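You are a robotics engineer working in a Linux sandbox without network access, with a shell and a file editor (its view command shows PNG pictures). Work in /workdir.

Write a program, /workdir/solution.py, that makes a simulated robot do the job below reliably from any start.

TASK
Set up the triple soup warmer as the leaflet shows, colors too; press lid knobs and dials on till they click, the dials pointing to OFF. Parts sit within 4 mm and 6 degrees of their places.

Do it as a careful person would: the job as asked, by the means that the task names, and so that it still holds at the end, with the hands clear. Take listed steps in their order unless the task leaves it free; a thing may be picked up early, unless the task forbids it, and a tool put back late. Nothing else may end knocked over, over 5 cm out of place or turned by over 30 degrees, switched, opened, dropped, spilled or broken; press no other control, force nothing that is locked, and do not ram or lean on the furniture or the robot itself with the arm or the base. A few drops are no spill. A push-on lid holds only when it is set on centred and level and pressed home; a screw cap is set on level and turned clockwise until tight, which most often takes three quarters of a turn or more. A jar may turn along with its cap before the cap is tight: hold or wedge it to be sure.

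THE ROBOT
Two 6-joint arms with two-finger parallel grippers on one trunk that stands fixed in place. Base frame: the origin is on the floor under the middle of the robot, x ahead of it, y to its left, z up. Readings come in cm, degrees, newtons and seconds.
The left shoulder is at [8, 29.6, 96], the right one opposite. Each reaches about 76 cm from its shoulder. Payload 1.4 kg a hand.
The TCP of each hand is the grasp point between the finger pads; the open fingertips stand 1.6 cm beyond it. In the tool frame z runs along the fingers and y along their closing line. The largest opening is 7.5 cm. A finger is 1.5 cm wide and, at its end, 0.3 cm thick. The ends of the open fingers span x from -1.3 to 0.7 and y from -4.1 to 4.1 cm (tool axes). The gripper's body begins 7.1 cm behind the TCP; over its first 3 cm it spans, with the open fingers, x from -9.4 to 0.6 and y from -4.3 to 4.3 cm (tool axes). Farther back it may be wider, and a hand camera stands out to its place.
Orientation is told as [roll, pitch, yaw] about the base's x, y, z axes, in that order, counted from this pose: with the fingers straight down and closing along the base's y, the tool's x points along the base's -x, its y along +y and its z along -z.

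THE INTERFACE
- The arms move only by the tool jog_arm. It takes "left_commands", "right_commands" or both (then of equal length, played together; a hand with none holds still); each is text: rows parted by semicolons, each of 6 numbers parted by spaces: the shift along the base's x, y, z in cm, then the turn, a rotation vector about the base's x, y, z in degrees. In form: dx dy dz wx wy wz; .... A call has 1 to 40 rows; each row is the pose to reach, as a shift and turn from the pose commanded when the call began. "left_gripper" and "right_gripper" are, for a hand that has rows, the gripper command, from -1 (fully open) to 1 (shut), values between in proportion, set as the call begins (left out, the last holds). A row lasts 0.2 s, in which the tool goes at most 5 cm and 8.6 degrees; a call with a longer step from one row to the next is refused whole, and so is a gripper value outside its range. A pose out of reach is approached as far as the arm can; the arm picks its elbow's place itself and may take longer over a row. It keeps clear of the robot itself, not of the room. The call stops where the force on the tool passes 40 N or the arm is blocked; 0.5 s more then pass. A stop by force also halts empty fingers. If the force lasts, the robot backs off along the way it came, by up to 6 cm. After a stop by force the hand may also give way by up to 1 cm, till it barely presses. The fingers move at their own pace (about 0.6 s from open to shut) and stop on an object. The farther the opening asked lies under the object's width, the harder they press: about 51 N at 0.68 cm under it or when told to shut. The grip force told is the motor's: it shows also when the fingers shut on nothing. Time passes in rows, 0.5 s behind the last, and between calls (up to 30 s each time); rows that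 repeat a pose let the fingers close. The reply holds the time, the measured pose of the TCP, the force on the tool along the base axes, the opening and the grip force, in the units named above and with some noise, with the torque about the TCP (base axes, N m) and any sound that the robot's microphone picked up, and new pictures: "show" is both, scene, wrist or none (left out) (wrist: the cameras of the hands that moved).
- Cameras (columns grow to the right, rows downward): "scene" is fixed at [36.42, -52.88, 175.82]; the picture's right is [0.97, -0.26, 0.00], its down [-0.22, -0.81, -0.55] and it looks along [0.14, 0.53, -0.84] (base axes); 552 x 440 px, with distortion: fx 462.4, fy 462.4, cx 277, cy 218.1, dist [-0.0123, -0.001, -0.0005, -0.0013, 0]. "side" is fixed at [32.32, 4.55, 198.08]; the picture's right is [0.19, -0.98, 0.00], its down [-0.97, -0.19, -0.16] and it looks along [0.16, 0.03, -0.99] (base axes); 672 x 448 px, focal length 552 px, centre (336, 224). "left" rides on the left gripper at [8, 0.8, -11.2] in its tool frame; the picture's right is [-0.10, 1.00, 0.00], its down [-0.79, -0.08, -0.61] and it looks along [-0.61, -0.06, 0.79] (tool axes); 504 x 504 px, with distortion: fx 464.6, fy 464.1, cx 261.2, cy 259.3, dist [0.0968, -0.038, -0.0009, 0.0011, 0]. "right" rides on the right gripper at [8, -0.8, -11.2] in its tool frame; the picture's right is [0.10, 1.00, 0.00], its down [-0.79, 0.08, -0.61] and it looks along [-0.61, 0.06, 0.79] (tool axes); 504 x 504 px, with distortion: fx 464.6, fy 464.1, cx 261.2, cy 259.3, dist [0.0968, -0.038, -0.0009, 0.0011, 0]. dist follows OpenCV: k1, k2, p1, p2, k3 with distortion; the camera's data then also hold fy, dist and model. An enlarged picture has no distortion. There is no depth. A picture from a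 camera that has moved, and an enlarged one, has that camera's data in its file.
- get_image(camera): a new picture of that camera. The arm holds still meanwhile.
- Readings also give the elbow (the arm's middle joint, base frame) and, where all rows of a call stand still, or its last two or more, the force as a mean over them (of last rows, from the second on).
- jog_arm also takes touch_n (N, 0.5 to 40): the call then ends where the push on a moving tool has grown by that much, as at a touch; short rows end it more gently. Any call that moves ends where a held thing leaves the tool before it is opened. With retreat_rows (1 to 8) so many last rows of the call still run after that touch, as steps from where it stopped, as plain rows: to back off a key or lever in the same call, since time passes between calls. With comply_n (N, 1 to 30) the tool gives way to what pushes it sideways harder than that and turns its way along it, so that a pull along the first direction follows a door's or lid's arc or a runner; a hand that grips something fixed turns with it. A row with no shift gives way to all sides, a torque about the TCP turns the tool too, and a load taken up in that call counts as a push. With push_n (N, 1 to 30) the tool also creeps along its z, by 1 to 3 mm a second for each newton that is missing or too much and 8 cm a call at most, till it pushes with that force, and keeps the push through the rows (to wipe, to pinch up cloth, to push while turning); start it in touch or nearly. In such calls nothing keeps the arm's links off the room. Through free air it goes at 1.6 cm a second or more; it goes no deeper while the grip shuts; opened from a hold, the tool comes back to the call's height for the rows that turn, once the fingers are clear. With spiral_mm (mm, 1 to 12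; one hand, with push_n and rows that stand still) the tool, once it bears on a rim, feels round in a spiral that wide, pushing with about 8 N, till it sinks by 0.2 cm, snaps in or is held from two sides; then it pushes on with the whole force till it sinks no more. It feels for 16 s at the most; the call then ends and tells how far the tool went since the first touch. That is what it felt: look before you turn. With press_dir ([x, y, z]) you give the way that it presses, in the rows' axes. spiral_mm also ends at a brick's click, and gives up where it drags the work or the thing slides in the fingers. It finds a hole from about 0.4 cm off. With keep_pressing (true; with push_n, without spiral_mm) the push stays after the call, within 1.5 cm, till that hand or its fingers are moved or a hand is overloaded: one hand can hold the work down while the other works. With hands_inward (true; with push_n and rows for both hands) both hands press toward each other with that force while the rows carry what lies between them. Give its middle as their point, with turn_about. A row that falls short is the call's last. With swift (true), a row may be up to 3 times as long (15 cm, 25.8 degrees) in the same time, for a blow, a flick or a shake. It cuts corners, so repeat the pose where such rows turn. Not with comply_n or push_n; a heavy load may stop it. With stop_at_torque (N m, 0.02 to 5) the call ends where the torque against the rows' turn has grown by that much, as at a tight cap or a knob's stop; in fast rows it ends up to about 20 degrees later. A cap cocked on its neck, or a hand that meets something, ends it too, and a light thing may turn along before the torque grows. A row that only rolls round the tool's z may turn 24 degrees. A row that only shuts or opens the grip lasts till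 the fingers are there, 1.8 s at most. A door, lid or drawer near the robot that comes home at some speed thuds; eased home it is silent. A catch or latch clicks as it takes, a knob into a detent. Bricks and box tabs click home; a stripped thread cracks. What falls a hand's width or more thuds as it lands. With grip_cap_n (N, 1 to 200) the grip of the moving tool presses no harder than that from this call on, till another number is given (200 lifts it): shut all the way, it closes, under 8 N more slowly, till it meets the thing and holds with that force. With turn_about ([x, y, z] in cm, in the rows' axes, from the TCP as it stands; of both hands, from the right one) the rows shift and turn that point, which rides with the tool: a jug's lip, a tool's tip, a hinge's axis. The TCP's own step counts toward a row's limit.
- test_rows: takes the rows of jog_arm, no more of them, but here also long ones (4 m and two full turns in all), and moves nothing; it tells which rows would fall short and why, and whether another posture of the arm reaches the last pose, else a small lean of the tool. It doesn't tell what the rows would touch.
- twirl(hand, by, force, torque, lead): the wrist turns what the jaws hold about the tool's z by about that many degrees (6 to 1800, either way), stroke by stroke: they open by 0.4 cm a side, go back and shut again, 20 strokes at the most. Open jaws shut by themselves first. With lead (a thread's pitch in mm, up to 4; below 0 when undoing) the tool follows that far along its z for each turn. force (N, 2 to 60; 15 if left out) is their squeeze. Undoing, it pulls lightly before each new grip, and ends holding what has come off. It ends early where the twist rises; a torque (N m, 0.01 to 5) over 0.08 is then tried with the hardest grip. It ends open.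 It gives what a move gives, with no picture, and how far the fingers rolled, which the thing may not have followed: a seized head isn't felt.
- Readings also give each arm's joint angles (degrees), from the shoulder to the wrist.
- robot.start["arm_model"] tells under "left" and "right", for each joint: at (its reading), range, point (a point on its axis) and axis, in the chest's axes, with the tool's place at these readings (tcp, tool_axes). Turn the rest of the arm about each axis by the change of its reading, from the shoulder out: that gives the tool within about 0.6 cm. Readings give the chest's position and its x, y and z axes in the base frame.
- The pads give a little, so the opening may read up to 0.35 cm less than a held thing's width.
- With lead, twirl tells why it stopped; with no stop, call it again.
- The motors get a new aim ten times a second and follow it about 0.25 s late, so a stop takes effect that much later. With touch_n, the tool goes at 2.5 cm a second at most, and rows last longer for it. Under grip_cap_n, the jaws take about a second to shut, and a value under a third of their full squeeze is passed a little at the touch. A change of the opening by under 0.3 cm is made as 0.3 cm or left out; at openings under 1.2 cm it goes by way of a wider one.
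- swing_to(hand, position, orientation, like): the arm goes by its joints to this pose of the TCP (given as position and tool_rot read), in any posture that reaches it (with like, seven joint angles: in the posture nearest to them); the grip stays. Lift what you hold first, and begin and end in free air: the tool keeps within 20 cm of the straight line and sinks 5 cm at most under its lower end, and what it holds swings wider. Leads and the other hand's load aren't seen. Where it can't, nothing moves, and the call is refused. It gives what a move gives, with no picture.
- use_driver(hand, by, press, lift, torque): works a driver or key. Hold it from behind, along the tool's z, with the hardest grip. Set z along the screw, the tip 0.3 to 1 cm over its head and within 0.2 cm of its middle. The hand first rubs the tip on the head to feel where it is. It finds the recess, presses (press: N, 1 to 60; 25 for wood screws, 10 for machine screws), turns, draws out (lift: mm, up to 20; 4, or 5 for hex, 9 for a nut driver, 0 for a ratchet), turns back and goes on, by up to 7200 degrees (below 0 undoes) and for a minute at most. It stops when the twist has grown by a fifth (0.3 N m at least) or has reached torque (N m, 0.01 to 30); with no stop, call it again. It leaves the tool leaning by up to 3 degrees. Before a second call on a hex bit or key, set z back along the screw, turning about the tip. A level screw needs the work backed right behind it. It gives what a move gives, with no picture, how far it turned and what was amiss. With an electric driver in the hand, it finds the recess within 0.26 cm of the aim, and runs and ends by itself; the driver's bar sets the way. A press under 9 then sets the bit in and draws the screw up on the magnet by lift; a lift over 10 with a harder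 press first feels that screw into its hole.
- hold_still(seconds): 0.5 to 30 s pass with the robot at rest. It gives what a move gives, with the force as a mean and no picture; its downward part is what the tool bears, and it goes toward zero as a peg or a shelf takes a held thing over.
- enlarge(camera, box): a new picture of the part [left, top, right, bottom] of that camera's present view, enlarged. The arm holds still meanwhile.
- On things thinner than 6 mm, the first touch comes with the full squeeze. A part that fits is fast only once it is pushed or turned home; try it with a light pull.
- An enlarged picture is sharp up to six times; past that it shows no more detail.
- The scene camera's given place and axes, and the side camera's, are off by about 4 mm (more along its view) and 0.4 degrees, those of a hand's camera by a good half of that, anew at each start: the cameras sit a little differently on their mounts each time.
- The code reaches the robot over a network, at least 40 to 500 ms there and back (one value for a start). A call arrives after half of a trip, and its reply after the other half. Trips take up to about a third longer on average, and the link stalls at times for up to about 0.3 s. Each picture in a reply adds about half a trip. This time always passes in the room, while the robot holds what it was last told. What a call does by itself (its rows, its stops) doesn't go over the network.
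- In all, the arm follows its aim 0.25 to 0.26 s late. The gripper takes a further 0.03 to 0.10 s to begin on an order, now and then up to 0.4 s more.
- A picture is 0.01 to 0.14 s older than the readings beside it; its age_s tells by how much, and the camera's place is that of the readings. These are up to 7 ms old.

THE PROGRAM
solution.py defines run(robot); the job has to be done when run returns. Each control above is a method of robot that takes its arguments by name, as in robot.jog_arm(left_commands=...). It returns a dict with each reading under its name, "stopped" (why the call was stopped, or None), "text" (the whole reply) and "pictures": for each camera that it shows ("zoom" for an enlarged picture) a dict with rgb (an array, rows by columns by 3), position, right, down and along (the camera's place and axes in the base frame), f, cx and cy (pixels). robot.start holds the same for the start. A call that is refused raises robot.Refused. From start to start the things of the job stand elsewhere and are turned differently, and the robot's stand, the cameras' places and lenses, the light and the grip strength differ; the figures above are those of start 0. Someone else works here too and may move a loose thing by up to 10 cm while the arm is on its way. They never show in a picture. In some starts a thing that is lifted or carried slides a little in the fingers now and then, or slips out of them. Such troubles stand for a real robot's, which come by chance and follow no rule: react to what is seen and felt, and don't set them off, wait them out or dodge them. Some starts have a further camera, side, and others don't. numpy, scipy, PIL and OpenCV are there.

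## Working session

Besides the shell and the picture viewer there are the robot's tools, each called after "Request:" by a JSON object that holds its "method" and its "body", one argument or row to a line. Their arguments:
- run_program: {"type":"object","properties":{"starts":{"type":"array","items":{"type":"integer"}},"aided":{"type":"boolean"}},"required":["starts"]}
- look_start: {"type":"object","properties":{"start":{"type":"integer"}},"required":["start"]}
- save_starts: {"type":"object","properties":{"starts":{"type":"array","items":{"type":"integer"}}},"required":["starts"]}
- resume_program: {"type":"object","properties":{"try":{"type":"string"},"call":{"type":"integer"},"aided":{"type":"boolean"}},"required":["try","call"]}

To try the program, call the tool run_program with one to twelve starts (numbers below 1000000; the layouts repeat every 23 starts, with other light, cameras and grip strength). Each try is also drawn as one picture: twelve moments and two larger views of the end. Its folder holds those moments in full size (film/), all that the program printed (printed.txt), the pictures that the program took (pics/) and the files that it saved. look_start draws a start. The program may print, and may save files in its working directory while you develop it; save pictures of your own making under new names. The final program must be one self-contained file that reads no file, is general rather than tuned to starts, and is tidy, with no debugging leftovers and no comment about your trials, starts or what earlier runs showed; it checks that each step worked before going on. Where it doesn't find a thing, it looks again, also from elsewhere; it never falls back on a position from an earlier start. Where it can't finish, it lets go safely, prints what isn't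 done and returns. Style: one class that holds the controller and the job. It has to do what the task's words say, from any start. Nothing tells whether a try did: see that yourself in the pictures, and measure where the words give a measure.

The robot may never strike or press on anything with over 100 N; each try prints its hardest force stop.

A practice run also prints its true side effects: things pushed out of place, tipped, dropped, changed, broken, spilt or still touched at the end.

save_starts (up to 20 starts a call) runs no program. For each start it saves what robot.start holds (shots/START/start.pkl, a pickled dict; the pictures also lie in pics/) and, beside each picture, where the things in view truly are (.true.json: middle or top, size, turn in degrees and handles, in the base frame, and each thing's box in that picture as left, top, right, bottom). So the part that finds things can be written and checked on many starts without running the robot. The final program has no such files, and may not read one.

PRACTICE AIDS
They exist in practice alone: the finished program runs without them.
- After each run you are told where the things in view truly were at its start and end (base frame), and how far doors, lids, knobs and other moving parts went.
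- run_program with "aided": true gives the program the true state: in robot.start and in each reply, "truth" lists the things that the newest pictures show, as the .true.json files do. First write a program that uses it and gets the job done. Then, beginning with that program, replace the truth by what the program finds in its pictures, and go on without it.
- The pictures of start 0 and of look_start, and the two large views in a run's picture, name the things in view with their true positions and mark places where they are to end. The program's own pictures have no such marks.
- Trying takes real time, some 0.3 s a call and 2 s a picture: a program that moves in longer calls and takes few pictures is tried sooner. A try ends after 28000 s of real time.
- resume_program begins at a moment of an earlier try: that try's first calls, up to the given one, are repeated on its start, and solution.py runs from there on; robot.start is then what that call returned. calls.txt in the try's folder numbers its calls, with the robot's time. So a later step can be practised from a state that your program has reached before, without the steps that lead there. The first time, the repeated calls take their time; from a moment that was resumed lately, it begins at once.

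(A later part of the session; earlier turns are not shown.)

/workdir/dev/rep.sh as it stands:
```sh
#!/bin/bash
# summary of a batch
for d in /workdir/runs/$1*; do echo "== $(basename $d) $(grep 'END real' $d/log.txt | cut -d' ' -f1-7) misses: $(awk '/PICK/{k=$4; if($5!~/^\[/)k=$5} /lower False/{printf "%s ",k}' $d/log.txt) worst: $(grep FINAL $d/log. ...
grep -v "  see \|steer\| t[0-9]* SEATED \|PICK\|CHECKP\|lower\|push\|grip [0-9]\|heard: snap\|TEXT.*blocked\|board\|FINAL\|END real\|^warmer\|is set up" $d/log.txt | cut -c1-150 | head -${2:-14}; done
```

```bash
cd /workdir; dev/rep.sh 026 40; ls runs/026_start50
```

```text
== 026_start50 347 t828 END real 1401 cpu 378 misses:  worst: crock red 0.20
71 t140 DROPPING green crock 41 49 [65.39 4.95 86.25 | -1.2 0.2 -37.0]
    TEXT 72 heard: thud
dropped on purpose
72 t142 MISHAP in carry_out
78 t149 LOCATE green crock True [66.77  4.02 75.  ] 4 [65.33 4.45 75.63 | -0.0 0.1 0.2]
82 t149 CONFIRM True [65.33 4.43 75.63 | -0.0 0.1 0.2] lean 0
111 t232 DROPPING lid 20 33 [67.20 -5.04 87.25 | -0.6 0.2 1.5]
dropped on purpose
112 t233 MISHAP in carry_out
118 t241 LOCATE lid True [66.74  1.06 75.  ] 4 [66.84 -4.34 79.15 | 48.9 50.5 -77.3]
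122 t241 CONFIRM True [66.84 -4.35 79.18 | 48.9 50.3 -77.1] lean 64
133 t306 DROPPING lid 25 47 [66.54 1.45 87.50 | -0.9 -1.4 20.0]
dropped on purpose
134 t307 MISHAP in carry_out
140 t314 LOCATE lid True [68.31  9.63 75.  ] 4 [65.88 2.29 82.78 | -6.9 -1.3 -0.2]
144 t314 CONFIRM True [65.89 2.29 82.78 | -6.9 -1.4 -0.3] lean 7
190 t432 DROPPING lid 10 31 [62.27 -15.55 82.17 | -0.3 0.1 -3.7]
dropped on purpose
191 t434 MISHAP in carry_out
195 t440 LOCATE lid True [ 59.29 -19.19  75.  ] 2 [62.16 -15.61 74.79 | -0.2 -0.2 -0.1]
198 t440 CONFIRM True [62.16 -15.61 74.78 | -0.1 -0.2 -0.3] lean 0
the lid isn't where it was
202 t456 MISHAP in carry_out
207 t466 LOCATE lid True [ 62.17 -15.61  75.  ] 3 [59.08 -22.38 74.78 | -0.1 -0.1 -0.1]
209 t466 CONFIRM True [59.08 -22.37 74.79 | -0.2 -0.1 -0.1] lean 0
320 t710 DROPPING knob 14 36 [54.13 -10.75 89.57 | -0.2 -0.0 0.8]
    TEXT 321 heard: thud
dropped on purpose
321 t712 MISHAP in carry_out
326 t720 LOCATE knob False [57.62 -5.61 75.  ] 3 [54.76 0.81 77.95 | -28.5 13.0 128.4]
328 t755 LOCATE knob True [57.62 -5.61 75.  ] 4 [58.46 -6.30 74.86 | -69.7 68.8 71.8]
333 t789 CONFIRM True [58.63 -6.24 74.92 | -69.4 68.7 71.2] lean 89
342 t817 DROPPING knob 9 38 [52.18 -18.21 89.30 | -0.8 -0.7 -0.8]
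    TEXT 343 heard: thud
dropped on purpose
343 t819 MISHAP in carry_out
Traceback (most recent call last):
  File "/workdir/dev/devrun.py", line 96, in main
    try: J.run()
         ~~~~~^^
== 026_start51 459 t1186 END real 1858 cpu 1134 misses:  worst: lid green 0.22
47 t91 DROPPING cream crock 9 27 [64.89 51.74 84.11 | -1.3 0.1 7.2]
    TEXT 48 heard: thud
dropped on purpose
48 t92 MISHAP in carry_out
53 t99 LOCATE cream crock True [67.45 47.01 75.  ] 3 [65.07 51.60 74.81 | -0.0 0.0 0.0]
56 t99 CONFIRM True [65.07 51.61 74.82 | 0.0 0.0 0.2] lean 0
64 t133 DROPPING green crock 34 48 [67.65 10.66 86.38 | -0.9 -0.1 -41.8]
dropped on purpose
65 t134 MISHAP in carry_out
71 t141 LOCATE green crock True [67.78  5.52 75.  ] 4 [66.24 8.00 82.14 | 55.3 38.0 -96.0]
75 t141 CONFIRM True [66.24 8.00 82.15 | 55.5 37.5 -95.4] lean 59
147 t317 DROPPING lid 22 32 [66.06 0.20 87.33 | 0.1 -0.2 -0.5]
dropped on purpose
148 t318 MISHAP in carry_out
154 t326 LOCATE lid True [65.58  4.11 75.  ] 4 [66.32 -4.60 79.24 | 50.7 51.5 -80.2]
158 t326 CONFIRM True [66.32 -4.60 79.24 | 50.9 51.1 -79.6] lean 66
187 t429 DROPPING lid 24 49 [64.23 -4.26 89.46 | -1.7 -1.6 14.9]
dropped on purpose
188 t430 MISHAP in carry_out
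194 t438 LOCATE lid True [67.02  3.57 75.  ] 4 [58.55 -4.43 78.99 | 62.9 40.8 -97.5]
198 t438 CONFIRM True [58.49 -4.55 79.04 | 61.5 39.6 -99.0] lean 63
the knob isn't where it was
309 t682 MISHAP in carry_out
313 t694 LOCATE knob True [52.25 -8.65 75.  ] 2 [56.70 -12.83 74.79 | 0.2 -0.1 0.0]
316 t694 CONFIRM True [56.70 -12.85 74.80 | -0.5 -0.3 -0.1] lean 1
372 t828 DROPPING knob 24 36 [64.83 11.15 92.47 | -0.6 -0.7 32.0]
dropped on purpose
373 t830 MISHAP in carry_out
379 t836 LOCATE knob False [64.93 16.21 75.  ] 4 [53.15 28.45 78.25 | 16.0 49.3 -33.6]
381 t872 LOCATE knob False [64.93 16.21 75.  ] 4 [53.01 14.01 78.99 | -21.7 88.1 21.7]
386 t905 LOCATE knob True [72. 18. 75.] 4 [73.44 10.42 81.65 | -0.1 179.6 0.9]
390 t905 CONFIRM True [73.93 10.63 80.27 | -0.5 178.9 -0.5] lean 179
no hand can take the knob to its place
390 t905 MISHAP in advance
394 t905 LOCATE knob True [73.93 10.63 75.  ] 4 [83.85 8.18 74.92 | 4.4 65.1 -3.5]
398 t905 CONFIRM False [83.77 8.18 75.10 | 4.7 66.8 -3.5] lean 67
400 t1000 LOCATE knob True [73.93 10.63 75.  ] 4 [85.39 8.21 76.93 | -149.8 3.8 89.7]
405 t1035 CONFIRM False [85.37 8.19 76.93 | -149.0 3.9 90.8] lean 117
409 t1035 LOCATE knob True [72. 18. 75.] 4 [73.40 10.29 81.63 | 0.1 179.3 0.9]
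413 t1035 CONFIRM False [73.41 10.29 81.62 | -0.3 179.0 1.1] lean 179
== 026_start52 394 t936 END real 1700 cpu 321 misses:  worst: crock red 0.25
27 t65 DROPPING red crock 23 42 [63.23 39.18 87.05 | -0.2 -0.9 -23.6]
dropped on purpose
28 t66 MISHAP in carry_out
34 t73 LOCATE red crock True [66.35 31.49 75.  ] 4 [62.86 38.90 81.25 | -0.1 0.1 -0.1]
38 t73 CONFIRM True [62.86 38.90 81.24 | -0.0 0.1 -0.0] lean 0
47 t117 DROPPING green crock 8 54 [60.88 67.91 90.35 | 2.4 2.4 10.8]
    TEXT 48 heard: thud
dropped on purpose
48 t119 MISHAP in carry_out
53 t126 LOCATE green crock True [62.19 68.87 75.  ] 3 [61.21 68.34 74.77 | -0.2 -0.0 -0.4]
56 t126 CONFIRM True [61.20 68.35 74.78 | -0.1 0.0 -0.3] lean 0
64 t165 DROPPING cream crock 29 36 [64.66 31.39 90.22 | -0.8 0.4 22.9]
dropped on purpose
65 t166 MISHAP in carry_out
71 t173 LOCATE cream crock True [66.13 31.49 75.  ] 4 [65.91 26.20 90.96 | -128.5 87.1 33.7]
75 t173 CONFIRM True [65.89 26.20 90.97 | -128.7 86.8 33.4] lean 148
the red crock isn't where it was
101 t276 MISHAP in carry_out
106 t286 LOCATE red crock True [63.1  39.13 75.  ] 3 [62.88 46.30 79.36 | -61.0 62.7 68.9]
109 t286 CONFIRM True [62.89 46.30 79.36 | -60.8 62.9 69.2] lean 81
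the left hand fell short of its goal
160 t430 MISHAP in carry_out
the fingers didn't come round the cream crock
173 t457 MISHAP in carry_out
    TEXT 174 the left forearm leant on something, up to 4 N
the left hand fell short of its goal
183 t477 MISHAP in carry_out
the fingers didn't come round the cream crock
197 t503 MISHAP in carry_out
207 t530 DROPPING lid 4 27 [63.21 -26.51 81.84 | -0.0 -0.6 -0.5]
dropped on purpose
208 t531 MISHAP in carry_out
213 t538 LOCATE lid True [ 63.66 -26.46  75.  ] 3 [63.09 -26.47 74.79 | -0.2 0.1 -0.1]
216 t538 CONFIRM True [63.09 -26.46 74.78 | -0.1 0.1 -0.1] lean 0
230 t592 DROPPING lid 33 41 [64.43 16.72 85.74 | 0.3 0.6 38.0]
dropped on purpose
231 t594 MISHAP in carry_out
237 t602 LOCATE lid True [65.   17.29 75.  ] 4 [64.30 16.67 82.57 | -9.7 0.9 -1.7]
241 t602 CONFIRM True [64.30 16.67 82.57 | -9.7 1.0 -1.7] lean 10
338 t850 DROPPING knob 7 30 [51.41 -13.51 87.59 | -0.9 -0.8 -0.1]
== 026_start53 292 t650 END real 1043 cpu 245 misses:  worst: crock green 0.22
27 t56 DROPPING red crock 28 43 [65.10 29.54 86.63 | 0.7 -0.0 -25.2]
dropped on purpose
28 t58 MISHAP in carry_out
34 t64 LOCATE red crock True [66.63 23.59 75.  ] 4 [64.85 31.05 79.70 | -24.5 26.4 61.7]
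38 t64 CONFIRM True [64.85 31.04 79.73 | -24.5 26.3 61.6] lean 34
48 t128 DROPPING green crock 44 54 [64.72 6.36 91.41 | 1.0 0.2 -57.4]
dropped on purpose
49 t129 MISHAP in carry_out
55 t136 LOCATE green crock True [66.08  5.57 75.  ] 4 [64.36 5.84 75.64 | -0.1 0.1 -0.0]
59 t136 CONFIRM True [64.37 5.85 75.64 | -0.1 0.1 -0.1] lean 0
91 t220 DROPPING cream crock 13 23 [66.78 47.02 83.63 | -1.9 -0.4 4.0]
dropped on purpose
92 t221 MISHAP in carry_out
98 t227 LOCATE cream crock True [68.59 40.92 75.  ] 4 [66.89 46.59 74.73 | 1.8 0.5 -0.7]
101 t227 CONFIRM True [66.89 46.60 74.75 | 1.8 0.4 -0.5] lean 2
191 t437 DROPPING lid 37 44 [64.85 18.93 89.18 | -0.0 -0.0 31.6]
dropped on purpose
192 t439 MISHAP in carry_out
198 t445 LOCATE lid True [65.41 18.84 75.  ] 4 [64.61 19.29 82.12 | 0.1 -0.2 0.1]
202 t445 CONFIRM True [64.60 19.28 82.12 | 0.1 -0.2 -0.0] lean 0
267 t595 DROPPING knob 15 41 [54.29 -4.99 89.01 | 0.0 0.1 5.3]
    TEXT 268 heard: thud
dropped on purpose
268 t596 MISHAP in carry_out
274 t604 LOCATE knob True [57.73  0.11 75.  ] 4 [54.33 -5.15 74.86 | -92.9 16.3 130.4]
277 t604 CONFIRM True [54.33 -5.14 74.84 | -92.8 16.1 130.4] lean 71
285 t642 DROPPING knob 25 43 [64.38 12.06 89.20 | 0.0 0.1 26.6]
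dropped on purpose
286 t644 MISHAP in carry_out
Traceback (most recent call last):
  File "/workdir/dev/devrun.py", line 96, in main
    try: J.run()
         ~~~~~^^
  File "/workdir/dev/job.py", line 1692, in run
    self.do_step(kind)
    ~~~~~~~~~~~~^^^^^^
  File "/workdir/dev/devrun.py", line 21, in do_step
    if not Dev.only or kind in Dev.only: super().do_step(kind)
                                         ~~~~~~~~~~~~~~~^^^^^^
  File "/workdir/dev/job.py", line 1673, in do_step
== 026_start54 253 t645 END real 1034 cpu 374 misses:  worst: knob red 0.13
29 t60 DROPPING red crock 22 42 [63.92 40.86 86.74 | -0.6 -0.0 -21.4]
dropped on purpose
30 t62 MISHAP in carry_out
36 t68 LOCATE red crock True [66.73 32.95 75.  ] 4 [64.36 40.44 80.16 | -24.5 32.2 104.6]
40 t68 CONFIRM True [64.37 40.43 80.15 | -24.4 32.2 104.7] lean 35
49 t128 DROPPING green crock 31 55 [72.93 28.22 93.03 | 2.9 -0.5 -25.5]
    TEXT 50 heard: thud
dropped on purpose
50 t130 MISHAP in carry_out
56 t137 LOCATE green crock True [73.2  19.71 75.  ] 4 [74.71 29.19 78.57 | 13.8 79.8 -9.3]
60 t137 CONFIRM True [74.71 29.18 78.57 | 15.3 79.5 -7.6] lean 81
68 t174 DROPPING cream crock 17 37 [66.98 46.84 92.71 | 2.1 -1.9 6.3]
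dropped on purpose
69 t176 MISHAP in carry_out
75 t184 LOCATE cream crock True [68.43 40.12 75.  ] 4 [81.73 47.90 81.12 | -2.6 179.8 0.3]
78 t184 CONFIRM True [81.73 47.90 81.11 | -3.0 179.8 0.3] lean 180
the red crock isn't where it was
82 t214 MISHAP in carry_out
87 t224 LOCATE red crock True [64.29 40.4  75.  ] 3 [57.60 39.68 78.39 | -69.0 47.9 89.5]
90 t224 CONFIRM True [57.61 39.71 78.37 | -68.8 47.8 89.7] lean 74
no hand can take the cream crock to its place
136 t325 MISHAP in advance
140 t358 LOCATE cream crock True [81.61 47.72 75.  ] 3 [81.62 47.71 81.11 | 3.5 179.8 0.3]
143 t358 CONFIRM True [81.63 47.71 81.11 | 3.3 179.8 0.3] lean 180
no hand can take the green crock to its place
143 t358 MISHAP in advance
147 t358 LOCATE green crock True [74.61 28.96 75.  ] 4 [74.58 28.96 78.57 | 12.2 80.1 -11.3]
151 t358 CONFIRM True [74.59 28.96 78.57 | 12.2 80.1 -11.3] lean 81
no hand can take the cream crock to its place
151 t358 MISHAP in advance
154 t358 LOCATE cream crock True [81.61 47.7  75.  ] 3 [81.61 47.70 81.11 | 3.9 179.8 0.3]
157 t358 CONFIRM True [81.62 47.70 81.10 | 3.5 179.8 0.3] lean 180
no hand can take the green crock to its place
157 t358 MISHAP in advance
161 t358 LOCATE green crock True [74.59 28.96 75.  ] 4 [74.57 28.95 78.56 | 13.4 79.9 -9.8]
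165 t358 CONFIRM True [74.58 28.96 78.56 | 13.4 79.9 -9.9] lean 81
177 t531 DROPPING lid 8 34 [50.19 -26.81 84.23 | -0.5 -0.1 -2.7]
    TEXT 178 heard: thud
dropped on purpose
178 t533 MISHAP in carry_out
== 026_start55 282 t715 END real 1189 cpu 542 misses:  worst: crock cream 0.22
67 t126 DROPPING green crock 14 46 [67.56 58.14 85.64 | -0.8 0.6 -4.9]
    TEXT 68 heard: thud
dropped on purpose
68 t128 MISHAP in carry_out
73 t134 LOCATE green crock True [71.33 52.88 75.  ] 3 [67.73 58.06 74.79 | -0.1 0.0 -0.3]
76 t134 CONFIRM True [67.73 58.06 74.80 | 0.0 0.0 -0.4] lean 0
108 t214 DROPPING lid 22 33 [67.71 0.29 87.40 | -0.2 0.0 -4.0]
dropped on purpose
109 t215 MISHAP in carry_out
115 t223 LOCATE lid True [67.    4.94 75.  ] 4 [67.77 -3.98 78.53 | 38.8 44.1 -84.6]
119 t223 CONFIRM True [67.77 -3.98 78.53 | 38.7 44.2 -84.8] lean 53
234 t493 DROPPING knob 20 40 [61.23 6.16 89.42 | -0.2 -0.6 16.6]
dropped on purpose
235 t495 MISHAP in carry_out
241 t501 LOCATE knob False [63.56 14.13 75.  ] 4 [55.52 14.06 79.00 | -84.3 58.2 84.3]
243 t537 LOCATE knob False [63.56 14.13 75.  ] 4 [54.29 15.32 78.12 | 7.5 37.5 -21.7]
248 t571 LOCATE knob True [72. 18. 75.] 4 [86.00 28.91 76.26 | 157.2 -5.5 -85.1]
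252 t571 CONFIRM False [85.96 28.95 76.32 | 157.3 -5.1 -84.1] lean 124
254 t610 LOCATE knob True [72. 18. 75.] 4 [85.93 28.84 76.36 | 158.8 -0.3 -84.1]
259 t644 CONFIRM False [85.90 28.91 76.42 | 158.7 -0.8 -84.2] lean 124
263 t644 LOCATE knob True [50. 18. 75.] 4 [49.18 4.82 77.32 | -168.8 0.6 61.6]
267 t644 CONFIRM True [49.17 4.82 77.33 | -169.0 1.0 61.4] lean 140
275 t707 DROPPING knob 20 36 [61.50 1.98 89.06 | 0.0 0.1 16.3]
dropped on purpose
276 t708 MISHAP in carry_out
Traceback (most recent call last):
  File "/workdir/dev/devrun.py", line 96, in main
    try: J.run()
         ~~~~~^^
  File "/workdir/dev/job.py", line 1692, in run
    self.do_step(kind)
    ~~~~~~~~~~~~^^^^^^
  File "/workdir/dev/devrun.py", line 21, in do_step
    if not Dev.only or kind in Dev.only: super().do_step(kind)
                                         ~~~~~~~~~~~~~~~^^^^^^
  File "/workdir/dev/job.py", line 1673, in do_step
    self.attempt(self.advance, parts, seats)
    ~~~~~~~~~~~~^^^^^^^^^^^^^^^^^^^^^^^^^^^^
  File "/workdir/dev/devrun.py", line 76, in attempt
    r=super().attempt(*a)
== 026_start56 189 t418 END real 715 cpu 175 misses:  worst: lid green 0.18
46 t97 DROPPING cream crock 17 22 [64.79 35.74 83.36 | -1.0 -0.0 -19.7]
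dropped on purpose
47 t98 MISHAP in carry_out
53 t104 LOCATE cream crock True [66.43 31.72 75.  ] 4 [65.14 33.32 79.67 | 26.7 28.2 -107.7]
57 t104 CONFIRM True [65.11 33.30 79.69 | 26.7 28.2 -107.5] lean 33
130 t287 DROPPING lid 10 32 [65.65 -25.85 87.05 | 0.2 -0.9 -1.8]
    TEXT 131 heard: thud
dropped on purpose
131 t288 MISHAP in carry_out
136 t294 LOCATE lid True [ 67.32 -21.02  75.  ] 3 [65.62 -25.85 74.79 | -0.0 -0.1 0.1]
139 t294 CONFIRM True [65.62 -25.85 74.78 | 0.0 -0.1 0.1] lean 0
149 t329 DROPPING lid 14 34 [56.31 -19.91 84.55 | 0.4 0.1 2.9]
dropped on purpose
150 t331 MISHAP in carry_out
155 t340 LOCATE lid True [ 60.81 -14.05  75.  ] 3 [56.16 -19.96 77.70 | -169.6 1.7 22.7]
157 t340 CONFIRM True [56.15 -19.97 77.68 | -169.4 1.2 22.4] lean 162
184 t410 DROPPING lid 11 32 [63.38 -16.71 82.59 | -0.3 -0.2 -1.5]
dropped on purpose
185 t411 MISHAP in carry_out
Traceback (most recent call last):
  File "/workdir/dev/devrun.py", line 96, in main
    try: J.run()
         ~~~~~^^
  File "/workdir/dev/job.py", line 1692, in run
    self.do_step(kind)
    ~~~~~~~~~~~~^^^^^^
  File "/workdir/dev/devrun.py", line 21, in do_step
    if not Dev.only or kind in Dev.only: super().do_step(kind)
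                                         ~~~~~~~~~~~~~~~^^^^^^
  File "/workdir/dev/job.py", line 1673, in do_step
    self.attempt(self.advance, parts, seats)
    ~~~~~~~~~~~~^^^^^^^^^^^^^^^^^^^^^^^^^^^^
  File "/workdir/dev/devrun.py", line 76, in attempt
    r=super().attempt(*a)
  File "/workdir/dev/job.py", line 1602, in attempt
    action(*arguments)
    ~~~~~~^^^^^^^^^^^^
  File "/workdir/dev/devrun.py", line 87, in advance
    return super().advance(parts,seats)
           ~~~~~~~~~~~~~~~^^^^^^^^^^^^^
== 026_start57 246 t621 END real 999 cpu 331 misses:  worst: lid green 0.15
27 t55 DROPPING red crock 20 41 [62.55 45.20 85.85 | -1.0 0.4 -32.2]
dropped on purpose
28 t57 MISHAP in carry_out
34 t63 LOCATE red crock True [65.44 36.99 75.  ] 4 [63.93 37.66 81.23 | -0.0 0.0 -0.1]
38 t63 CONFIRM True [63.92 37.66 81.24 | 0.0 0.0 0.1] lean 0
68 t148 DROPPING cream crock 16 38 [66.23 46.87 94.42 | 3.4 -7.8 -0.9]
dropped on purpose
69 t150 MISHAP in carry_out
75 t155 LOCATE cream crock True [67.26 42.23 75.  ] 4 [66.50 24.93 90.38 | -120.4 90.9 46.1]
79 t155 CONFIRM True [66.51 24.96 90.37 | -120.4 90.7 46.1] lean 140
the red crock isn't where it was
83 t197 MISHAP in carry_out
89 t205 LOCATE red crock True [63.94 37.57 75.  ] 4 [66.44 44.22 74.87 | -1.0 -0.1 -0.6]
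93 t205 CONFIRM True [66.43 44.21 74.90 | -1.0 -0.1 -0.6] lean 1
the left hand fell short of its goal
101 t244 MISHAP in carry_out
the left hand fell short of its goal
117 t297 MISHAP in carry_out
the left hand fell short of its goal
126 t322 MISHAP in carry_out
the left hand fell short of its goal
143 t385 MISHAP in carry_out
the left hand fell short of its goal
145 t417 MISHAP in carry_out
the left hand fell short of its goal
147 t446 MISHAP in carry_out
159 t475 DROPPING lid 13 30 [52.76 -24.01 86.00 | -0.2 -1.1 2.0]
    TEXT 160 heard: thud
dropped on purpose
160 t476 MISHAP in carry_out
164 t482 LOCATE lid True [ 57.87 -18.93  75.  ] 2 [51.72 -24.25 78.21 | -145.9 72.5 27.1]
166 t482 CONFIRM True [51.73 -24.25 78.17 | -145.6 72.4 27.0] lean 156
191 t547 DROPPING knob 11 28 [51.84 -9.33 89.54 | -0.5 -0.5 -0.7]
    TEXT 192 heard: thud
dropped on purpose
192 t548 MISHAP in carry_out
197 t556 LOCATE knob True [55.61 -6.5  75.  ] 3 [51.81 -9.44 74.78 | 0.2 0.6 0.1]
199 t556 CONFIRM True [51.81 -9.43 74.77 | 0.4 0.5 0.1] lean 1
Not done: the left dial, the middle dial, the right dial, the left marker, the middle marker, the right marker, the left rest, the middle rest, the ri
calls.txt
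ck_101.pkl
ck_113.pkl
ck_122.pkl
ck_135.pkl
ck_144.pkl
ck_164.pkl
ck_18.pkl
ck_180.pkl
ck_192.pkl
ck_198.pkl
ck_203.pkl
ck_209.pkl
ck_233.pkl
ck_250.pkl
ck_271.pkl
ck_292.pkl
ck_312.pkl
ck_322.pkl
ck_333.pkl
ck_344.pkl
ck_39.pkl
ck_60.pkl
ck_73.pkl
ck_82.pkl
film
film.png
loc_118.pkl
loc_140.pkl
loc_195.pkl
loc_207.pkl
loc_326.pkl
loc_328.pkl
loc_78.pkl
log.txt
moves.pkl
o
pics
printed.txt
solution.py
```

```bash
cd /workdir; for n in 50 53 55 56; do echo == $n; grep -A70 Traceback runs/026_start$n/log.txt | grep -B12 -m1 "^[A-Za-z.]*Error"; done
```

```text
== 50
                       ~~~~~~~~~~~~^^^^^^^^^^^^^^^^^^^
  File "/workdir/dev/devrun.py", line 76, in attempt
    r=super().attempt(*a)
  File "/workdir/dev/job.py", line 1602, in attempt
    action(*arguments)
    ~~~~~~^^^^^^^^^^^^
  File "/workdir/dev/job.py", line 1326, in search
    if views and self.locate(part, list(views.values()), centre) and self.confirm(part):
                 ~~~~~~~~~~~^^^^^^^^^^^^^^^^^^^^^^^^^^^^^^^^^^^^
  File "/workdir/dev/devrun.py", line 74, in locate
    s.dump('loc',s.things.index(part),[(v.pic,v.camera,v.blockers) for v in views],centre);r=super().locate(part,views,centre);s.log('LOCATE',part.name,r,centre,len(views),ps(s.world(part)));return r
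                 ~~~~~~~~~~~~~~^^^^^^
ValueError: The truth value of an array with more than one element is ambiguous. Use a.any() or a.all()
== 53
                       ~~~~~~~~~~~~^^^^^^^^^^^^^^^^^^^
  File "/workdir/dev/devrun.py", line 76, in attempt
    r=super().attempt(*a)
  File "/workdir/dev/job.py", line 1602, in attempt
    action(*arguments)
    ~~~~~~^^^^^^^^^^^^
  File "/workdir/dev/job.py", line 1326, in search
    if views and self.locate(part, list(views.values()), centre) and self.confirm(part):
                 ~~~~~~~~~~~^^^^^^^^^^^^^^^^^^^^^^^^^^^^^^^^^^^^
  File "/workdir/dev/devrun.py", line 74, in locate
    s.dump('loc',s.things.index(part),[(v.pic,v.camera,v.blockers) for v in views],centre);r=super().locate(part,views,centre);s.log('LOCATE',part.name,r,centre,len(views),ps(s.world(part)));return r
                 ~~~~~~~~~~~~~~^^^^^^
ValueError: The truth value of an array with more than one element is ambiguous. Use a.any() or a.all()
== 55
                       ~~~~~~~~~~~~^^^^^^^^^^^^^^^^^^^
  File "/workdir/dev/devrun.py", line 76, in attempt
    r=super().attempt(*a)
  File "/workdir/dev/job.py", line 1602, in attempt
    action(*arguments)
    ~~~~~~^^^^^^^^^^^^
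  File "/workdir/dev/job.py", line 1326, in search
    if views and self.locate(part, list(views.values()), centre) and self.confirm(part):
                 ~~~~~~~~~~~^^^^^^^^^^^^^^^^^^^^^^^^^^^^^^^^^^^^
  File "/workdir/dev/devrun.py", line 74, in locate
    s.dump('loc',s.things.index(part),[(v.pic,v.camera,v.blockers) for v in views],centre);r=super().locate(part,views,centre);s.log('LOCATE',part.name,r,centre,len(views),ps(s.world(part)));return r
                 ~~~~~~~~~~~~~~^^^^^^
ValueError: The truth value of an array with more than one element is ambiguous. Use a.any() or a.all()
== 56
                       ~~~~~~~~~~~~^^^^^^^^^^^^^^^^^^^
  File "/workdir/dev/devrun.py", line 76, in attempt
    r=super().attempt(*a)
  File "/workdir/dev/job.py", line 1602, in attempt
    action(*arguments)
    ~~~~~~^^^^^^^^^^^^
  File "/workdir/dev/job.py", line 1326, in search
    if views and self.locate(part, list(views.values()), centre) and self.confirm(part):
                 ~~~~~~~~~~~^^^^^^^^^^^^^^^^^^^^^^^^^^^^^^^^^^^^
  File "/workdir/dev/devrun.py", line 74, in locate
    s.dump('loc',s.things.index(part),[(v.pic,v.camera,v.blockers) for v in views],centre);r=super().locate(part,views,centre);s.log('LOCATE',part.name,r,centre,len(views),ps(s.world(part)));return r
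                 ~~~~~~~~~~~~~~^^^^^^
ValueError: The truth value of an array with more than one element is ambiguous. Use a.any() or a.all()
```

```bash
cd /workdir; grep -B6 -A10 "slipped out" runs/02[2-5]*/log.txt runs/02[2-3]*/printed.txt 2>/dev/null | grep "slipped out\|PICK\|LOCATE\|CONFIRM\|grip 0\|TEXT" | cut -c1-220; ls runs | cut -d_ -f1 | uniq -c | tail -8
```

```text
runs/023_start17/log.txt-370 t753   grip 0 -> 1.09
runs/023_start17/log.txt-    TEXT 373 stopped in row 24 (left hand): the held thing left the tool; the commanded pose is now the measured one
runs/023_start17/log.txt:the cream crock slipped out of the fingers
runs/023_start17/log.txt-379 t768 LOCATE cream crock False [64.49 31.68 75.  ] 4 [56.80 17.68 84.76 | 0.0 180.0 0.0]
runs/025_start44/log.txt-256 t547   grip 0 -> 1.13
runs/025_start44/log.txt-    TEXT 259 stopped in row 7 (left hand): the held thing left the tool; the commanded pose is now the measured one
runs/025_start44/log.txt:the red crock slipped out of the fingers
runs/025_start44/log.txt-265 t560 LOCATE red crock True [51.7  63.74 75.  ] 3 [52.83 58.89 74.78 | -0.1 -0.0 -3.8]
runs/025_start44/log.txt-265 t560 PICK cream crock [67.98 53.29 74.80 | 0.0 -0.1 13.6] left cost 2.5 tilt 50 az 6->-8 drop 0.1 to [62.31 25.31 83.01] final
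runs/022_start6/printed.txt-460 t844 PICK lid [43.81 -11.56 74.82 | -0.0 -0.0 15.7] left cost 0.6 tilt 38 az -48->-14 drop 0.1 to [63.41 17.78 85.68] final
runs/022_start6/printed.txt-467 t865   grip 0 -> 1.68
runs/022_start6/printed.txt:the lid slipped out of the fingers
runs/022_start6/printed.txt-472 t874 LOCATE lid True [ 43.92 -11.56  75.  ] 2 [43.28 -11.44 74.85 | -0.3 -0.1 -0.0]
runs/022_start6/printed.txt-472 t874 PICK lid [43.28 -11.44 74.85 | -0.3 -0.1 -0.0] left cost 0.6 tilt 38 az -48->-14 drop 0.1 to [63.38 17.72 85.68] final
runs/022_start8/printed.txt-267 t552   grip 0 -> 1.15
runs/022_start8/printed.txt-    TEXT 268 stopped in row 5 (left hand): the held thing left the tool; the commanded pose is now the measured one
runs/022_start8/printed.txt:the cream crock slipped out of the fingers
runs/022_start8/printed.txt-273 t560 LOCATE cream crock True [67.15 53.19 75.  ] 3 [66.10 53.09 74.79 | -0.1 -0.0 0.5]
runs/022_start8/printed.txt-273 t560 PICK green crock [64.92 66.63 74.79 | -0.0 -0.0 7.1] left cost 3.8 tilt 58 az 7->-31 drop 0.1 to [62.8   0.06 82.89] final
runs/023_start17/printed.txt:['the cream crock slipped out of the fingers', 'the left hand fell short of its goal', "the cream crock isn't where it was", "the cream crock isn't where it was", "the cream crock isn't where
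      1 019
      1 020
      1 021
      6 022
     12 023
      1 024
     12 025
      8 026
```

```bash
cd /workdir; sed -n '/DROPPING cream/,$p' runs/026_start52/log.txt | sed -n '/t4[0-9][0-9] /p' | head -60 | cut -c1-200; grep -c . runs/025_start24/log.txt; sed -n '/CHECKPOINT crock/,/CHECKPOINT knob/p' runs/025_start24/log.txt | head -70 | cut -c1-210
```

```text
152 t402   steer 3 [-0.15  0.41 -0.78  0.89  0.26  0.24] -> [ 0.21  0.03  0.18  0.46 -0.56  0.13]
152 t402   lower from [-0.21 -0.03  0.87]
153 t403   lower True off [ 0.04 -0.16  0.15 -0.28  0.14 -0.19] F [ 0.3  0.  -2.2]
153 t403   lower from [ 0.04 -0.16  5.  ]
154 t406   lower True off [ 0.09 -0.12  0.25 -0.46 -0.08  0.01] F [ 0.2  0.1 -2.6]
155 t408   grip 2.6 -> 2.6
157 t410   see left cr93 wa77 cr92 | red crock [0.13 -0.22 1.61 | 0.1 0.1 31.5] sd[0.11 0.14 0.09]
158 t410   see right cr97 cr81 ma85 wa68 cr89 | red crock [0.07 -0.20 1.63 | 0.1 0.2 31.6] sd[0.04 0.03 0.02]
158 t410 SEATED red crock [0.07 -0.20 0.03 | 0.1 0.2 31.6]
158 t410 CHECKPOINT crock real 668 cpu 184 15:08:30
158 t410 PICK cream crock [65.89 26.16 90.94 | -128.3 86.7 33.5] left cost 11.9 tilt 97 az -37->130 drop 0.1 to [39.47 57.94 82.07] RELAY lean 148->0
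160 t430 MISHAP in carry_out
161 t432 CHECKPOINT crock real 694 cpu 190 15:09:14
161 t432 PICK cream crock [65.89 26.16 90.94 | -128.3 86.7 33.5] left cost 11.9 tilt 97 az -37->130 drop 0.1 to [39.47 57.94 82.07] RELAY lean 148->0
163 t438   see left wa92 cr47 | cream crock [65.89 26.16 90.94 | -128.3 86.8 33.5] sd[0.13 0.14 0.08]
165 t443   steer 2 [ 0.07 -1.37 -0.94 -0.3   1.75 -2.14] -> [-0.18 -1.27 -0.81 -1.2   1.69 -2.01]
167 t445   see left wa100 cr34! | cream crock [65.89 26.16 90.94 | -128.3 86.7 33.5] sd[0.13 0.14 0.08]
168 t445   see scene wa79 cr99 cr1! | cream crock [65.89 26.16 90.94 | -128.3 86.7 33.5] sd[0.13 0.14 0.08]
169 t445   see right cr94 wa62 cr49 | cream crock [67.18 26.47 90.92 | -137.6 75.4 36.8] sd[0.13 0.19 0.11]
173 t457   steer 4 [-0.14 -1.76  1.    0.57 -0.9   7.17] -> [-0.14 -1.52  0.1   1.59  1.69  4.59]
173 t457 MISHAP in carry_out
174 t459 CHECKPOINT crock real 762 cpu 198 15:10:34
174 t459 PICK cream crock [67.18 26.47 90.92 | -137.6 75.4 36.8] left cost 10.8 tilt 94 az -34->130 drop 0.1 to [39.47 57.93 82.07] RELAY lean 148->0
176 t465   see left wa94 cr42! | cream crock [67.16 26.44 90.92 | -137.5 75.4 36.8] sd[0.13 0.19 0.11]
177 t465   see scene wa76 cr99 cr45 | cream crock [66.90 26.75 90.91 | -140.7 72.9 36.2] sd[0.13 0.15 0.11]
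179 t471   steer 2 [-0.81 -1.01 -0.97 -2.02  1.29  1.41] -> [-0.63 -0.88 -0.9  -1.34  1.75  1.53]
181 t473   see left wa94 cr44! | cream crock [66.90 26.75 90.91 | -140.6 73.0 36.2] sd[0.13 0.15 0.11]
182 t473   see scene wa77 cr99 cr44 | cream crock [66.84 26.74 90.92 | -140.5 73.2 35.9] sd[0.13 0.15 0.1 ]
183 t477 MISHAP in carry_out
184 t479 CHECKPOINT crock real 808 cpu 205 15:11:33
184 t479 PICK cream crock [66.84 26.74 90.92 | -140.5 73.2 35.9] left cost 11.5 tilt 96 az -31->130 drop 0.1 to [39.48 57.94 82.07] RELAY lean 149->0
186 t484   see left wa98 cr38! | cream crock [66.83 26.74 90.92 | -140.4 73.4 35.9] sd[0.13 0.15 0.1 ]
187 t484   see scene wa76 cr100 cr40! | cream crock [66.83 26.74 90.92 | -140.4 73.4 35.9] sd[0.13 0.15 0.1 ]
188 t484   see right cr93 wa63 cr51 | cream crock [66.78 27.02 90.93 | -137.7 78.8 33.4] sd[0.14 0.19 0.11]
190 t491   steer 2 [ 0.28 -1.3  -1.07 -1.34  1.03 -7.68] -> [-0.21 -1.11 -0.93 -2.23  0.18 -6.48]
192 t493   see left wa91 cr33! | cream crock [66.77 26.99 90.94 | -137.5 79.0 33.5] sd[0.14 0.19 0.11]
193 t493   see scene wa78 cr100 cr49 | cream crock [67.01 26.87 90.90 | -139.5 76.3 34.6] sd[0.13 0.15 0.11]
486
257 t542 CHECKPOINT crock real 989 cpu 123 14:05:23
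257 t542 PICK red crock [50.27 61.98 74.81 | 0.0 -0.0 0.1] left cost 1.8 tilt 38 az 40->-0 drop 0.1 to [63.94 23.06 83.15] final
259 t555   see left cr95 cr80 | red crock [-7.21 6.82 0.81 | 0.0 0.0 0.2] sd[0.17 0.17 0.01]
259 t555   steer 0 [-0.09  0.18  0.06  0.2   0.05  0.41] -> [-0.09  0.18  0.06  0.2   0.05  0.41]
261 t558   see left cr92 cr82 | red crock [-7.21 6.82 0.81 | 0.0 0.0 0.2] sd[0.17 0.17 0.01]
261 t558   steer 0 [ 0.08  0.07 -0.18  0.25 -0.19 -0.46] -> [ 0.08  0.07 -0.18  0.25 -0.19 -0.46]
262 t560   grip 0 -> 1.18
264 t562   see left cr97 cr81 | red crock [4.22 -5.16 6.47 | 49.7 -134.9 -17.6] sd[0.1  0.09 0.08] inhand [4.22 -5.16 6.47 | 49.7 -134.9 -17.6]
267 t573   see left re65 wa95 cr73 | red crock [-0.11 0.43 10.38 | 1.1 -0.1 -39.7] sd[0.09 0.08 0.08] inhand [4.21 -5.16 6.46 | 49.7 -135.0 -17.7]
268 t573   see right re72 cu81 cr83 ma91 di98 ma100 wa93 cr85 | red crock [-0.18 0.44 10.44 | 1.0 -0.1 -39.7] sd[0.03 0.05 0.03] inhand [4.23 -5.16 6.43 | 49.7 -135.0 -17.7]
270 t577   see left re61 wa93 cr85 | red crock [-0.35 0.27 7.47 | 0.4 1.1 -40.0] sd[0.05 0.05 0.04] inhand [4.25 -5.15 6.42 | 49.7 -134.9 -17.7]
273 t583   steer 3 [ 0.35 -0.27  0.18 -0.73 -0.9  -0.03] -> [ 0.07 -0.08  0.46 -0.59 -0.64  0.04]
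273 t583   lower from [-0.07  0.08  0.59]
275 t586   lower True off [-0.34  0.07 -0.47  0.43  0.8   0.  ] F [ 2.5 -0.3 -2.9]
275 t586   lower from [-0.34  0.07  4.38]
276 t589   lower True off [-0.28  0.04  0.04  0.21  0.59 -0.15] F [ 0.5 -0.2 -2.2]
277 t590   grip 2.6 -> 2.58
279 t592   see left re49 re74 cu86 wa94 cr96 | red crock [-0.09 -0.05 1.60 | 0.0 -0.2 -39.8] sd[0.12 0.08 0.07]
280 t592   see right re71 ma89 di88 di94 re68 ma90 wa85 cr95 | red crock [-0.21 -0.03 1.65 | -0.0 0.0 -39.8] sd[0.03 0.04 0.02]
280 t592 SEATED red crock [-0.21 -0.03 0.05 | -0.0 0.0 -39.8]
280 t592 CHECKPOINT crock real 1083 cpu 131 14:07:08
280 t592 PICK cream crock [64.66 48.33 74.82 | 0.1 -0.2 -0.1] left cost 2.0 tilt 42 az 32->8 drop 0.1 to [63.22 36.42 83.11] final
282 t602   see left cr84 cr80 | cream crock [7.20 -6.80 0.81 | 0.1 -0.2 -0.0] sd[0.17 0.17 0.01]
282 t602   steer 0 [ 0.16  0.01 -0.03  0.27 -0.45 -0.2 ] -> [ 0.16  0.01 -0.03  0.27 -0.45 -0.2 ]
284 t605   see left cr71 cr90 | cream crock [7.20 -6.80 0.81 | 0.1 -0.2 0.0] sd[0.17 0.17 0.01]
284 t605   steer 0 [ 0.13  0.08 -0.27  0.21 -0.4   0.29] -> [ 0.13  0.08 -0.27  0.21 -0.4   0.29]
285 t607   grip 0 -> 1.03
287 t609   see left cr72 cr86 | cream crock [4.66 -4.92 6.28 | 38.6 -134.5 -12.8] sd[0.11 0.07 0.08] inhand [4.66 -4.92 6.28 | 38.6 -134.5 -12.8]
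289 t617   see left wa92 cr83 | cream crock [-0.38 13.78 9.10 | 0.9 1.7 -24.1] sd[0.11 0.07 0.08] inhand [4.80 -4.90 6.26 | 38.6 -133.6 -12.8]
290 t617   see right cr94 re58 cr82 di94 ma97 ma82 wa76 cr88 | cream crock [-0.39 13.78 9.07 | 1.1 1.8 -24.1] sd[0.03 0.05 0.03] inhand [4.81 -4.90 6.25 | 38.6 -133.5 -12.8]
292 t621   see left wa98 cr88 | cream crock [-0.39 13.50 7.70 | 0.4 1.0 -23.9] sd[0.07 0.05 0.05] inhand [4.81 -4.90 6.26 | 38.6 -133.6 -12.7]
295 t627   steer 3 [ 0.39 -0.   -0.05 -0.6  -0.89 -0.11] -> [-0.05 -0.15  0.02 -0.75 -0.06 -0.48]
295 t627   lower from [0.05 0.15 1.03]
296 t629   lower True off [-0.21  0.08 -0.17  0.36  0.45 -0.01] F [ 0.1  0.2 -3. ]
296 t629   lower from [-0.21  0.08  4.68]
297 t632   lower True off [-0.15 -0.   -0.03  0.07  0.49 -0.19] F [ 0.5 -0.3 -1.4]
298 t633   grip 2.6 -> 2.62
300 t635   see left re46 wa98 cr95 | cream crock [0.01 13.47 1.62 | -0.0 -0.0 -23.3] sd[0.16 0.08 0.07]
301 t635   see side cr95 re48 di79 ma43! wa86 cr83 | cream crock [-0.05 13.47 1.63 | 0.1 -0.1 -23.4] sd[0.05 0.04 0.05]
301 t635 SEATED cream crock [-0.05 -0.03 0.03 | 0.1 -0.1 -23.4]
301 t635 CHECKPOINT crock real 1182 cpu 139 14:09:00
301 t635 PICK green crock [64.70 61.95 74.79 | -0.1 0.0 -0.0] left cost 2.9 tilt 54 az 16->-24 drop 0.1 to [61.74 -0.01 82.97] final
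303 t643   see left cr93 | green crock [7.23 6.81 0.79 | -0.1 0.0 -0.0] sd[0.17 0.17 0.01]
303 t643   steer 0 [-0.02  0.13  0.08  0.03 -0.49  0.17] -> [-0.02  0.13  0.08  0.03 -0.49  0.17]
305 t646   see left cr79 | green crock [7.23 6.81 0.79 | -0.1 0.0 -0.0] sd[0.17 0.17 0.01]
305 t646   steer 0 [ 0.03  0.1  -0.21  0.07 -0.2   0.04] -> [ 0.03  0.1  -0.21  0.07 -0.2   0.04]
306 t649   grip 0 -> 1.06
308 t651   see left cr81 | green crock [6.00 4.96 4.64 | 16.6 -125.3 -9.5] sd[0.18 0.06 0.06] inhand [6.00 4.96 4.64 | 16.6 -125.3 -9.5]
311 t664   see left cr82 | green crock [-0.79 -13.63 9.20 | -1.0 0.9 -39.6] sd[0.2  0.15 0.14] inhand [6.05 4.91 4.63 | 16.3 -125.3 -9.7]
312 t664   see side cr80 li91 re51 re38! cu54 ma100 wa81 cr81 | green crock [-0.80 -13.66 9.13 | -1.1 1.1 -39.6] sd[0.06 0.04 0.13] inhand [6.05 4.91 4.63 | 16.2 -125.3 -9.7]
314 t669   see left li85 wa88 cr81 | green crock [-0.31 -13.62 7.58 | -0.7 0.9 -40.1] sd[0.08 0.05 0.08] inhand [6.02 4.90 4.68 | 16.3 -125.5 -9.9]
316 t674   steer 2 [ 0.31  0.12  0.07  0.4  -1.06  0.12] -> [-0.03  0.18  0.14  0.6  -0.66  0.03]
316 t674   lower from [ 0.03 -0.18  0.91]
317 t676   lower True off [-0.26  0.05 -0.26 -0.02  0.57  0.36] F [-0.4  1.  -2.9]
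317 t676   lower from [-0.26  0.05  4.59]
318 t679   lower True off [-0.28 -0.04 -0.   -0.1   0.55 -0.21] F [-0.4 -0.2 -1. ]
319 t680   grip 2.6 -> 2.66
321 t682   see left re64 li93 wa75 cr88 | green crock [0.05 -13.74 1.64 | -0.0 0.0 -36.0] sd[0.19 0.06 0.05]
322 t682   see side cr83 re51 li89 cu51 re38! ma89 wa73 cr92 | green crock [-0.02 -13.72 1.66 | -0.0 0.0 -36.0] sd[0.05 0.03 0.04]
322 t682 SEATED green crock [-0.02 -0.22 0.06 | -0.0 0.0 -36.0]
322 t682 CHECKPOINT lid real 1274 cpu 150 14:10:54
322 t682 PICK lid [63.52 -26.95 74.80 | -0.2 -0.1 -0.6] right cost 2.4 tilt 52 az 15->28 drop 0.1 to [63.86  3.84 85.52] final
325 t701   see right li82 li88 | lid [7.20 -6.80 0.80 | -0.1 -0.2 -0.5] sd[0.14 0.14 0.01]
325 t701   steer 0 [-0.06 -0.26  0.28 -0.13 -0.61 -0.25] -> [-0.06 -0.26  0.28 -0.13 -0.61 -0.25]
327 t704   see right li61 li57 | lid [7.20 -6.79 0.80 | -0.1 -0.2 -0.6] sd[0.14 0.14 0.01]
328 t706   steer 1 [ 0.07 -0.17  0.02  0.01 -0.79 -0.18] -> [ 0.01 -0.02 -0.07  0.02 -0.41 -0.02]
329 t708   grip 0 -> 1.67
331 t710   see right li88 li56 | lid [2.47 -0.01 2.63 | 17.7 -127.2 -8.9] sd[0.1  0.05 0.06] inhand [2.47 -0.01 2.63 | 17.7 -127.2 -8.9]
333 t719   see right re41 re56 cr80 cu82 wa89 cr82 li60 | lid [0.07 -0.60 8.14 | -0.8 1.0 47.7] sd[0.05 0.03 0.03] inhand [2.48 -0.01 2.60 | 17.7 -127.2 -8.9]
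335 t723   see right re43 re66 cr92 wa77 cu57 cr87 li60 | lid [-0.03 -0.36 7.59 | -0.5 0.5 47.8] sd[0.04 0.03 0.03] inhand [2.48 -0.01 2.60 | 17.7 -127.2 -8.8]
```

```bash
cd /workdir; ls shots | tr '\n' ' '; echo; ls shots/0 shots/0/pics; cat shots/0/pics/*scene*.true.json | head -c 3500
```

```text
0 1 10 11 12 13 14 15 16 17 18 19 2 20 21 22 3 4 5 6 7 8 9 
shots/0:
pics
start.pkl

shots/0/pics:
000_left.json
000_left.png
000_left.true.json
000_right.json
000_right.png
000_right.true.json
000_scene.json
000_scene.png
000_scene.true.json
000_side.json
000_side.png
000_side.true.json
{"time_s": 0.0, "things": [{"name": "warmer base", "centre": [64.3, 18.0, 77.6], "size": [43.0, 24.0, 7.2], "yaw": -90.0, "tilt": 0, "foot_top_z": [74.0, 81.2], "box": [247, 115, 363, 269]}, {"name": "small cream crock", "centre": [63.9, 49.6, 78.4], "size": [11.4, 11.4, 7.2], "yaw": -88.0, "tilt": 0, "foot_top_z": [74.8, 82.0], "box": [257, 80, 296, 121]}, {"name": "small crock lid", "centre": [63.7, -13.2, 76.8], "size": [10.4, 10.4, 4.0], "yaw": -90.0, "tilt": 0, "foot_top_z": [74.8, 78.8], "box": [323, 271, 367, 312]}, {"name": "lid rest", "centre": [46.1, 35.9, 78.9], "size": [4.8, 1.8, 8.2], "yaw": -88.0, "tilt": 0, "foot_top_z": [74.8, 83.0], "box": [223, 131, 234, 157]}, {"name": "potato soup marker", "centre": [47.0, 0.9, 76.7], "size": [4.6, 0.6, 3.8], "yaw": -88.0, "tilt": 0, "foot_top_z": [74.8, 78.6], "box": [258, 243, 266, 265]}, {"name": "small red crock", "centre": [49.1, 62.8, 78.4], "size": [11.4, 11.4, 7.2], "yaw": -88.0, "tilt": 0, "foot_top_z": [74.8, 82.0], "box": [201, 62, 238, 101]}, {"name": "small crock lid", "centre": [49.3, -26.8, 76.8], "size": [10.4, 10.4, 4.0], "yaw": -90.0, "tilt": 0, "foot_top_z": [74.8, 78.8], "box": [279, 339, 328, 388]}, {"name": "lid rest",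 "centre": [46.3, 28.9, 78.9], "size": [4.8, 1.8, 8.2], "yaw": -88.0, "tilt": 0, "foot_top_z": [74.8, 83.0], "box": [229, 150, 240, 175]}, {"name": "chili soup marker", "centre": [46.6, 14.9, 76.7], "size": [4.6, 0.6, 3.8], "yaw": -88.0, "tilt": 0, "foot_top_z": [74.8, 78.6], "box": [244, 198, 251, 219]}, {"name": "small green crock", "centre": [63.5, 63.2, 78.4], "size": [11.4, 11.4, 7.2], "yaw": -88.0, "tilt": 0, "foot_top_z": [74.8, 82.0], "box": [246, 53, 283, 90]}, {"name": "small crock lid", "centre": [63.7, -26.8, 76.8], "size": [10.4, 10.4, 4.0], "yaw": -90.0, "tilt": 0, "foot_top_z": [74.8, 78.8], "box": [342, 324, 390, 370]}, {"name": "lid rest", "centre": [46.5, 21.9, 78.9], "size": [4.8, 1.8, 8.2], "yaw": -88.0, "tilt": 0, "foot_top_z": [74.8, 83.0], "box": [234, 169, 246, 195]}, {"name": "pea soup marker", "centre": [46.8, 7.9, 76.7], "size": [4.6, 0.6, 3.8], "yaw": -88.0, "tilt": 0, "foot_top_z": [74.8, 78.6], "box": [251, 220, 258, 241]}, {"name": "steel spoon cup", "centre": [49.5, 49.3, 78.8], "size": [4.1, 4.1, 8.0], "yaw": -88.0, "tilt": 0, "foot_top_z": [74.8, 82.8], "box": [222, 96, 238, 125]}, {"name": "black lid knob", "centre": [52.0, -9.0, 76.0], "size": [2.9, 2.9, 2.4], "yaw": -90.0, "tilt": 0, "foot_top_z": [74.8, 77.2], "box": [287, 280, 298, 293]}, {"name": "white heat dial", "centre": [46.0, -9.0, 75.7], "size": [3.1, 3.1, 1.8], "yaw": -65.0, "tilt": 0, "foot_top_z": [74.8, 76.6], "box": [261, 286, 275, 301]}]}
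```

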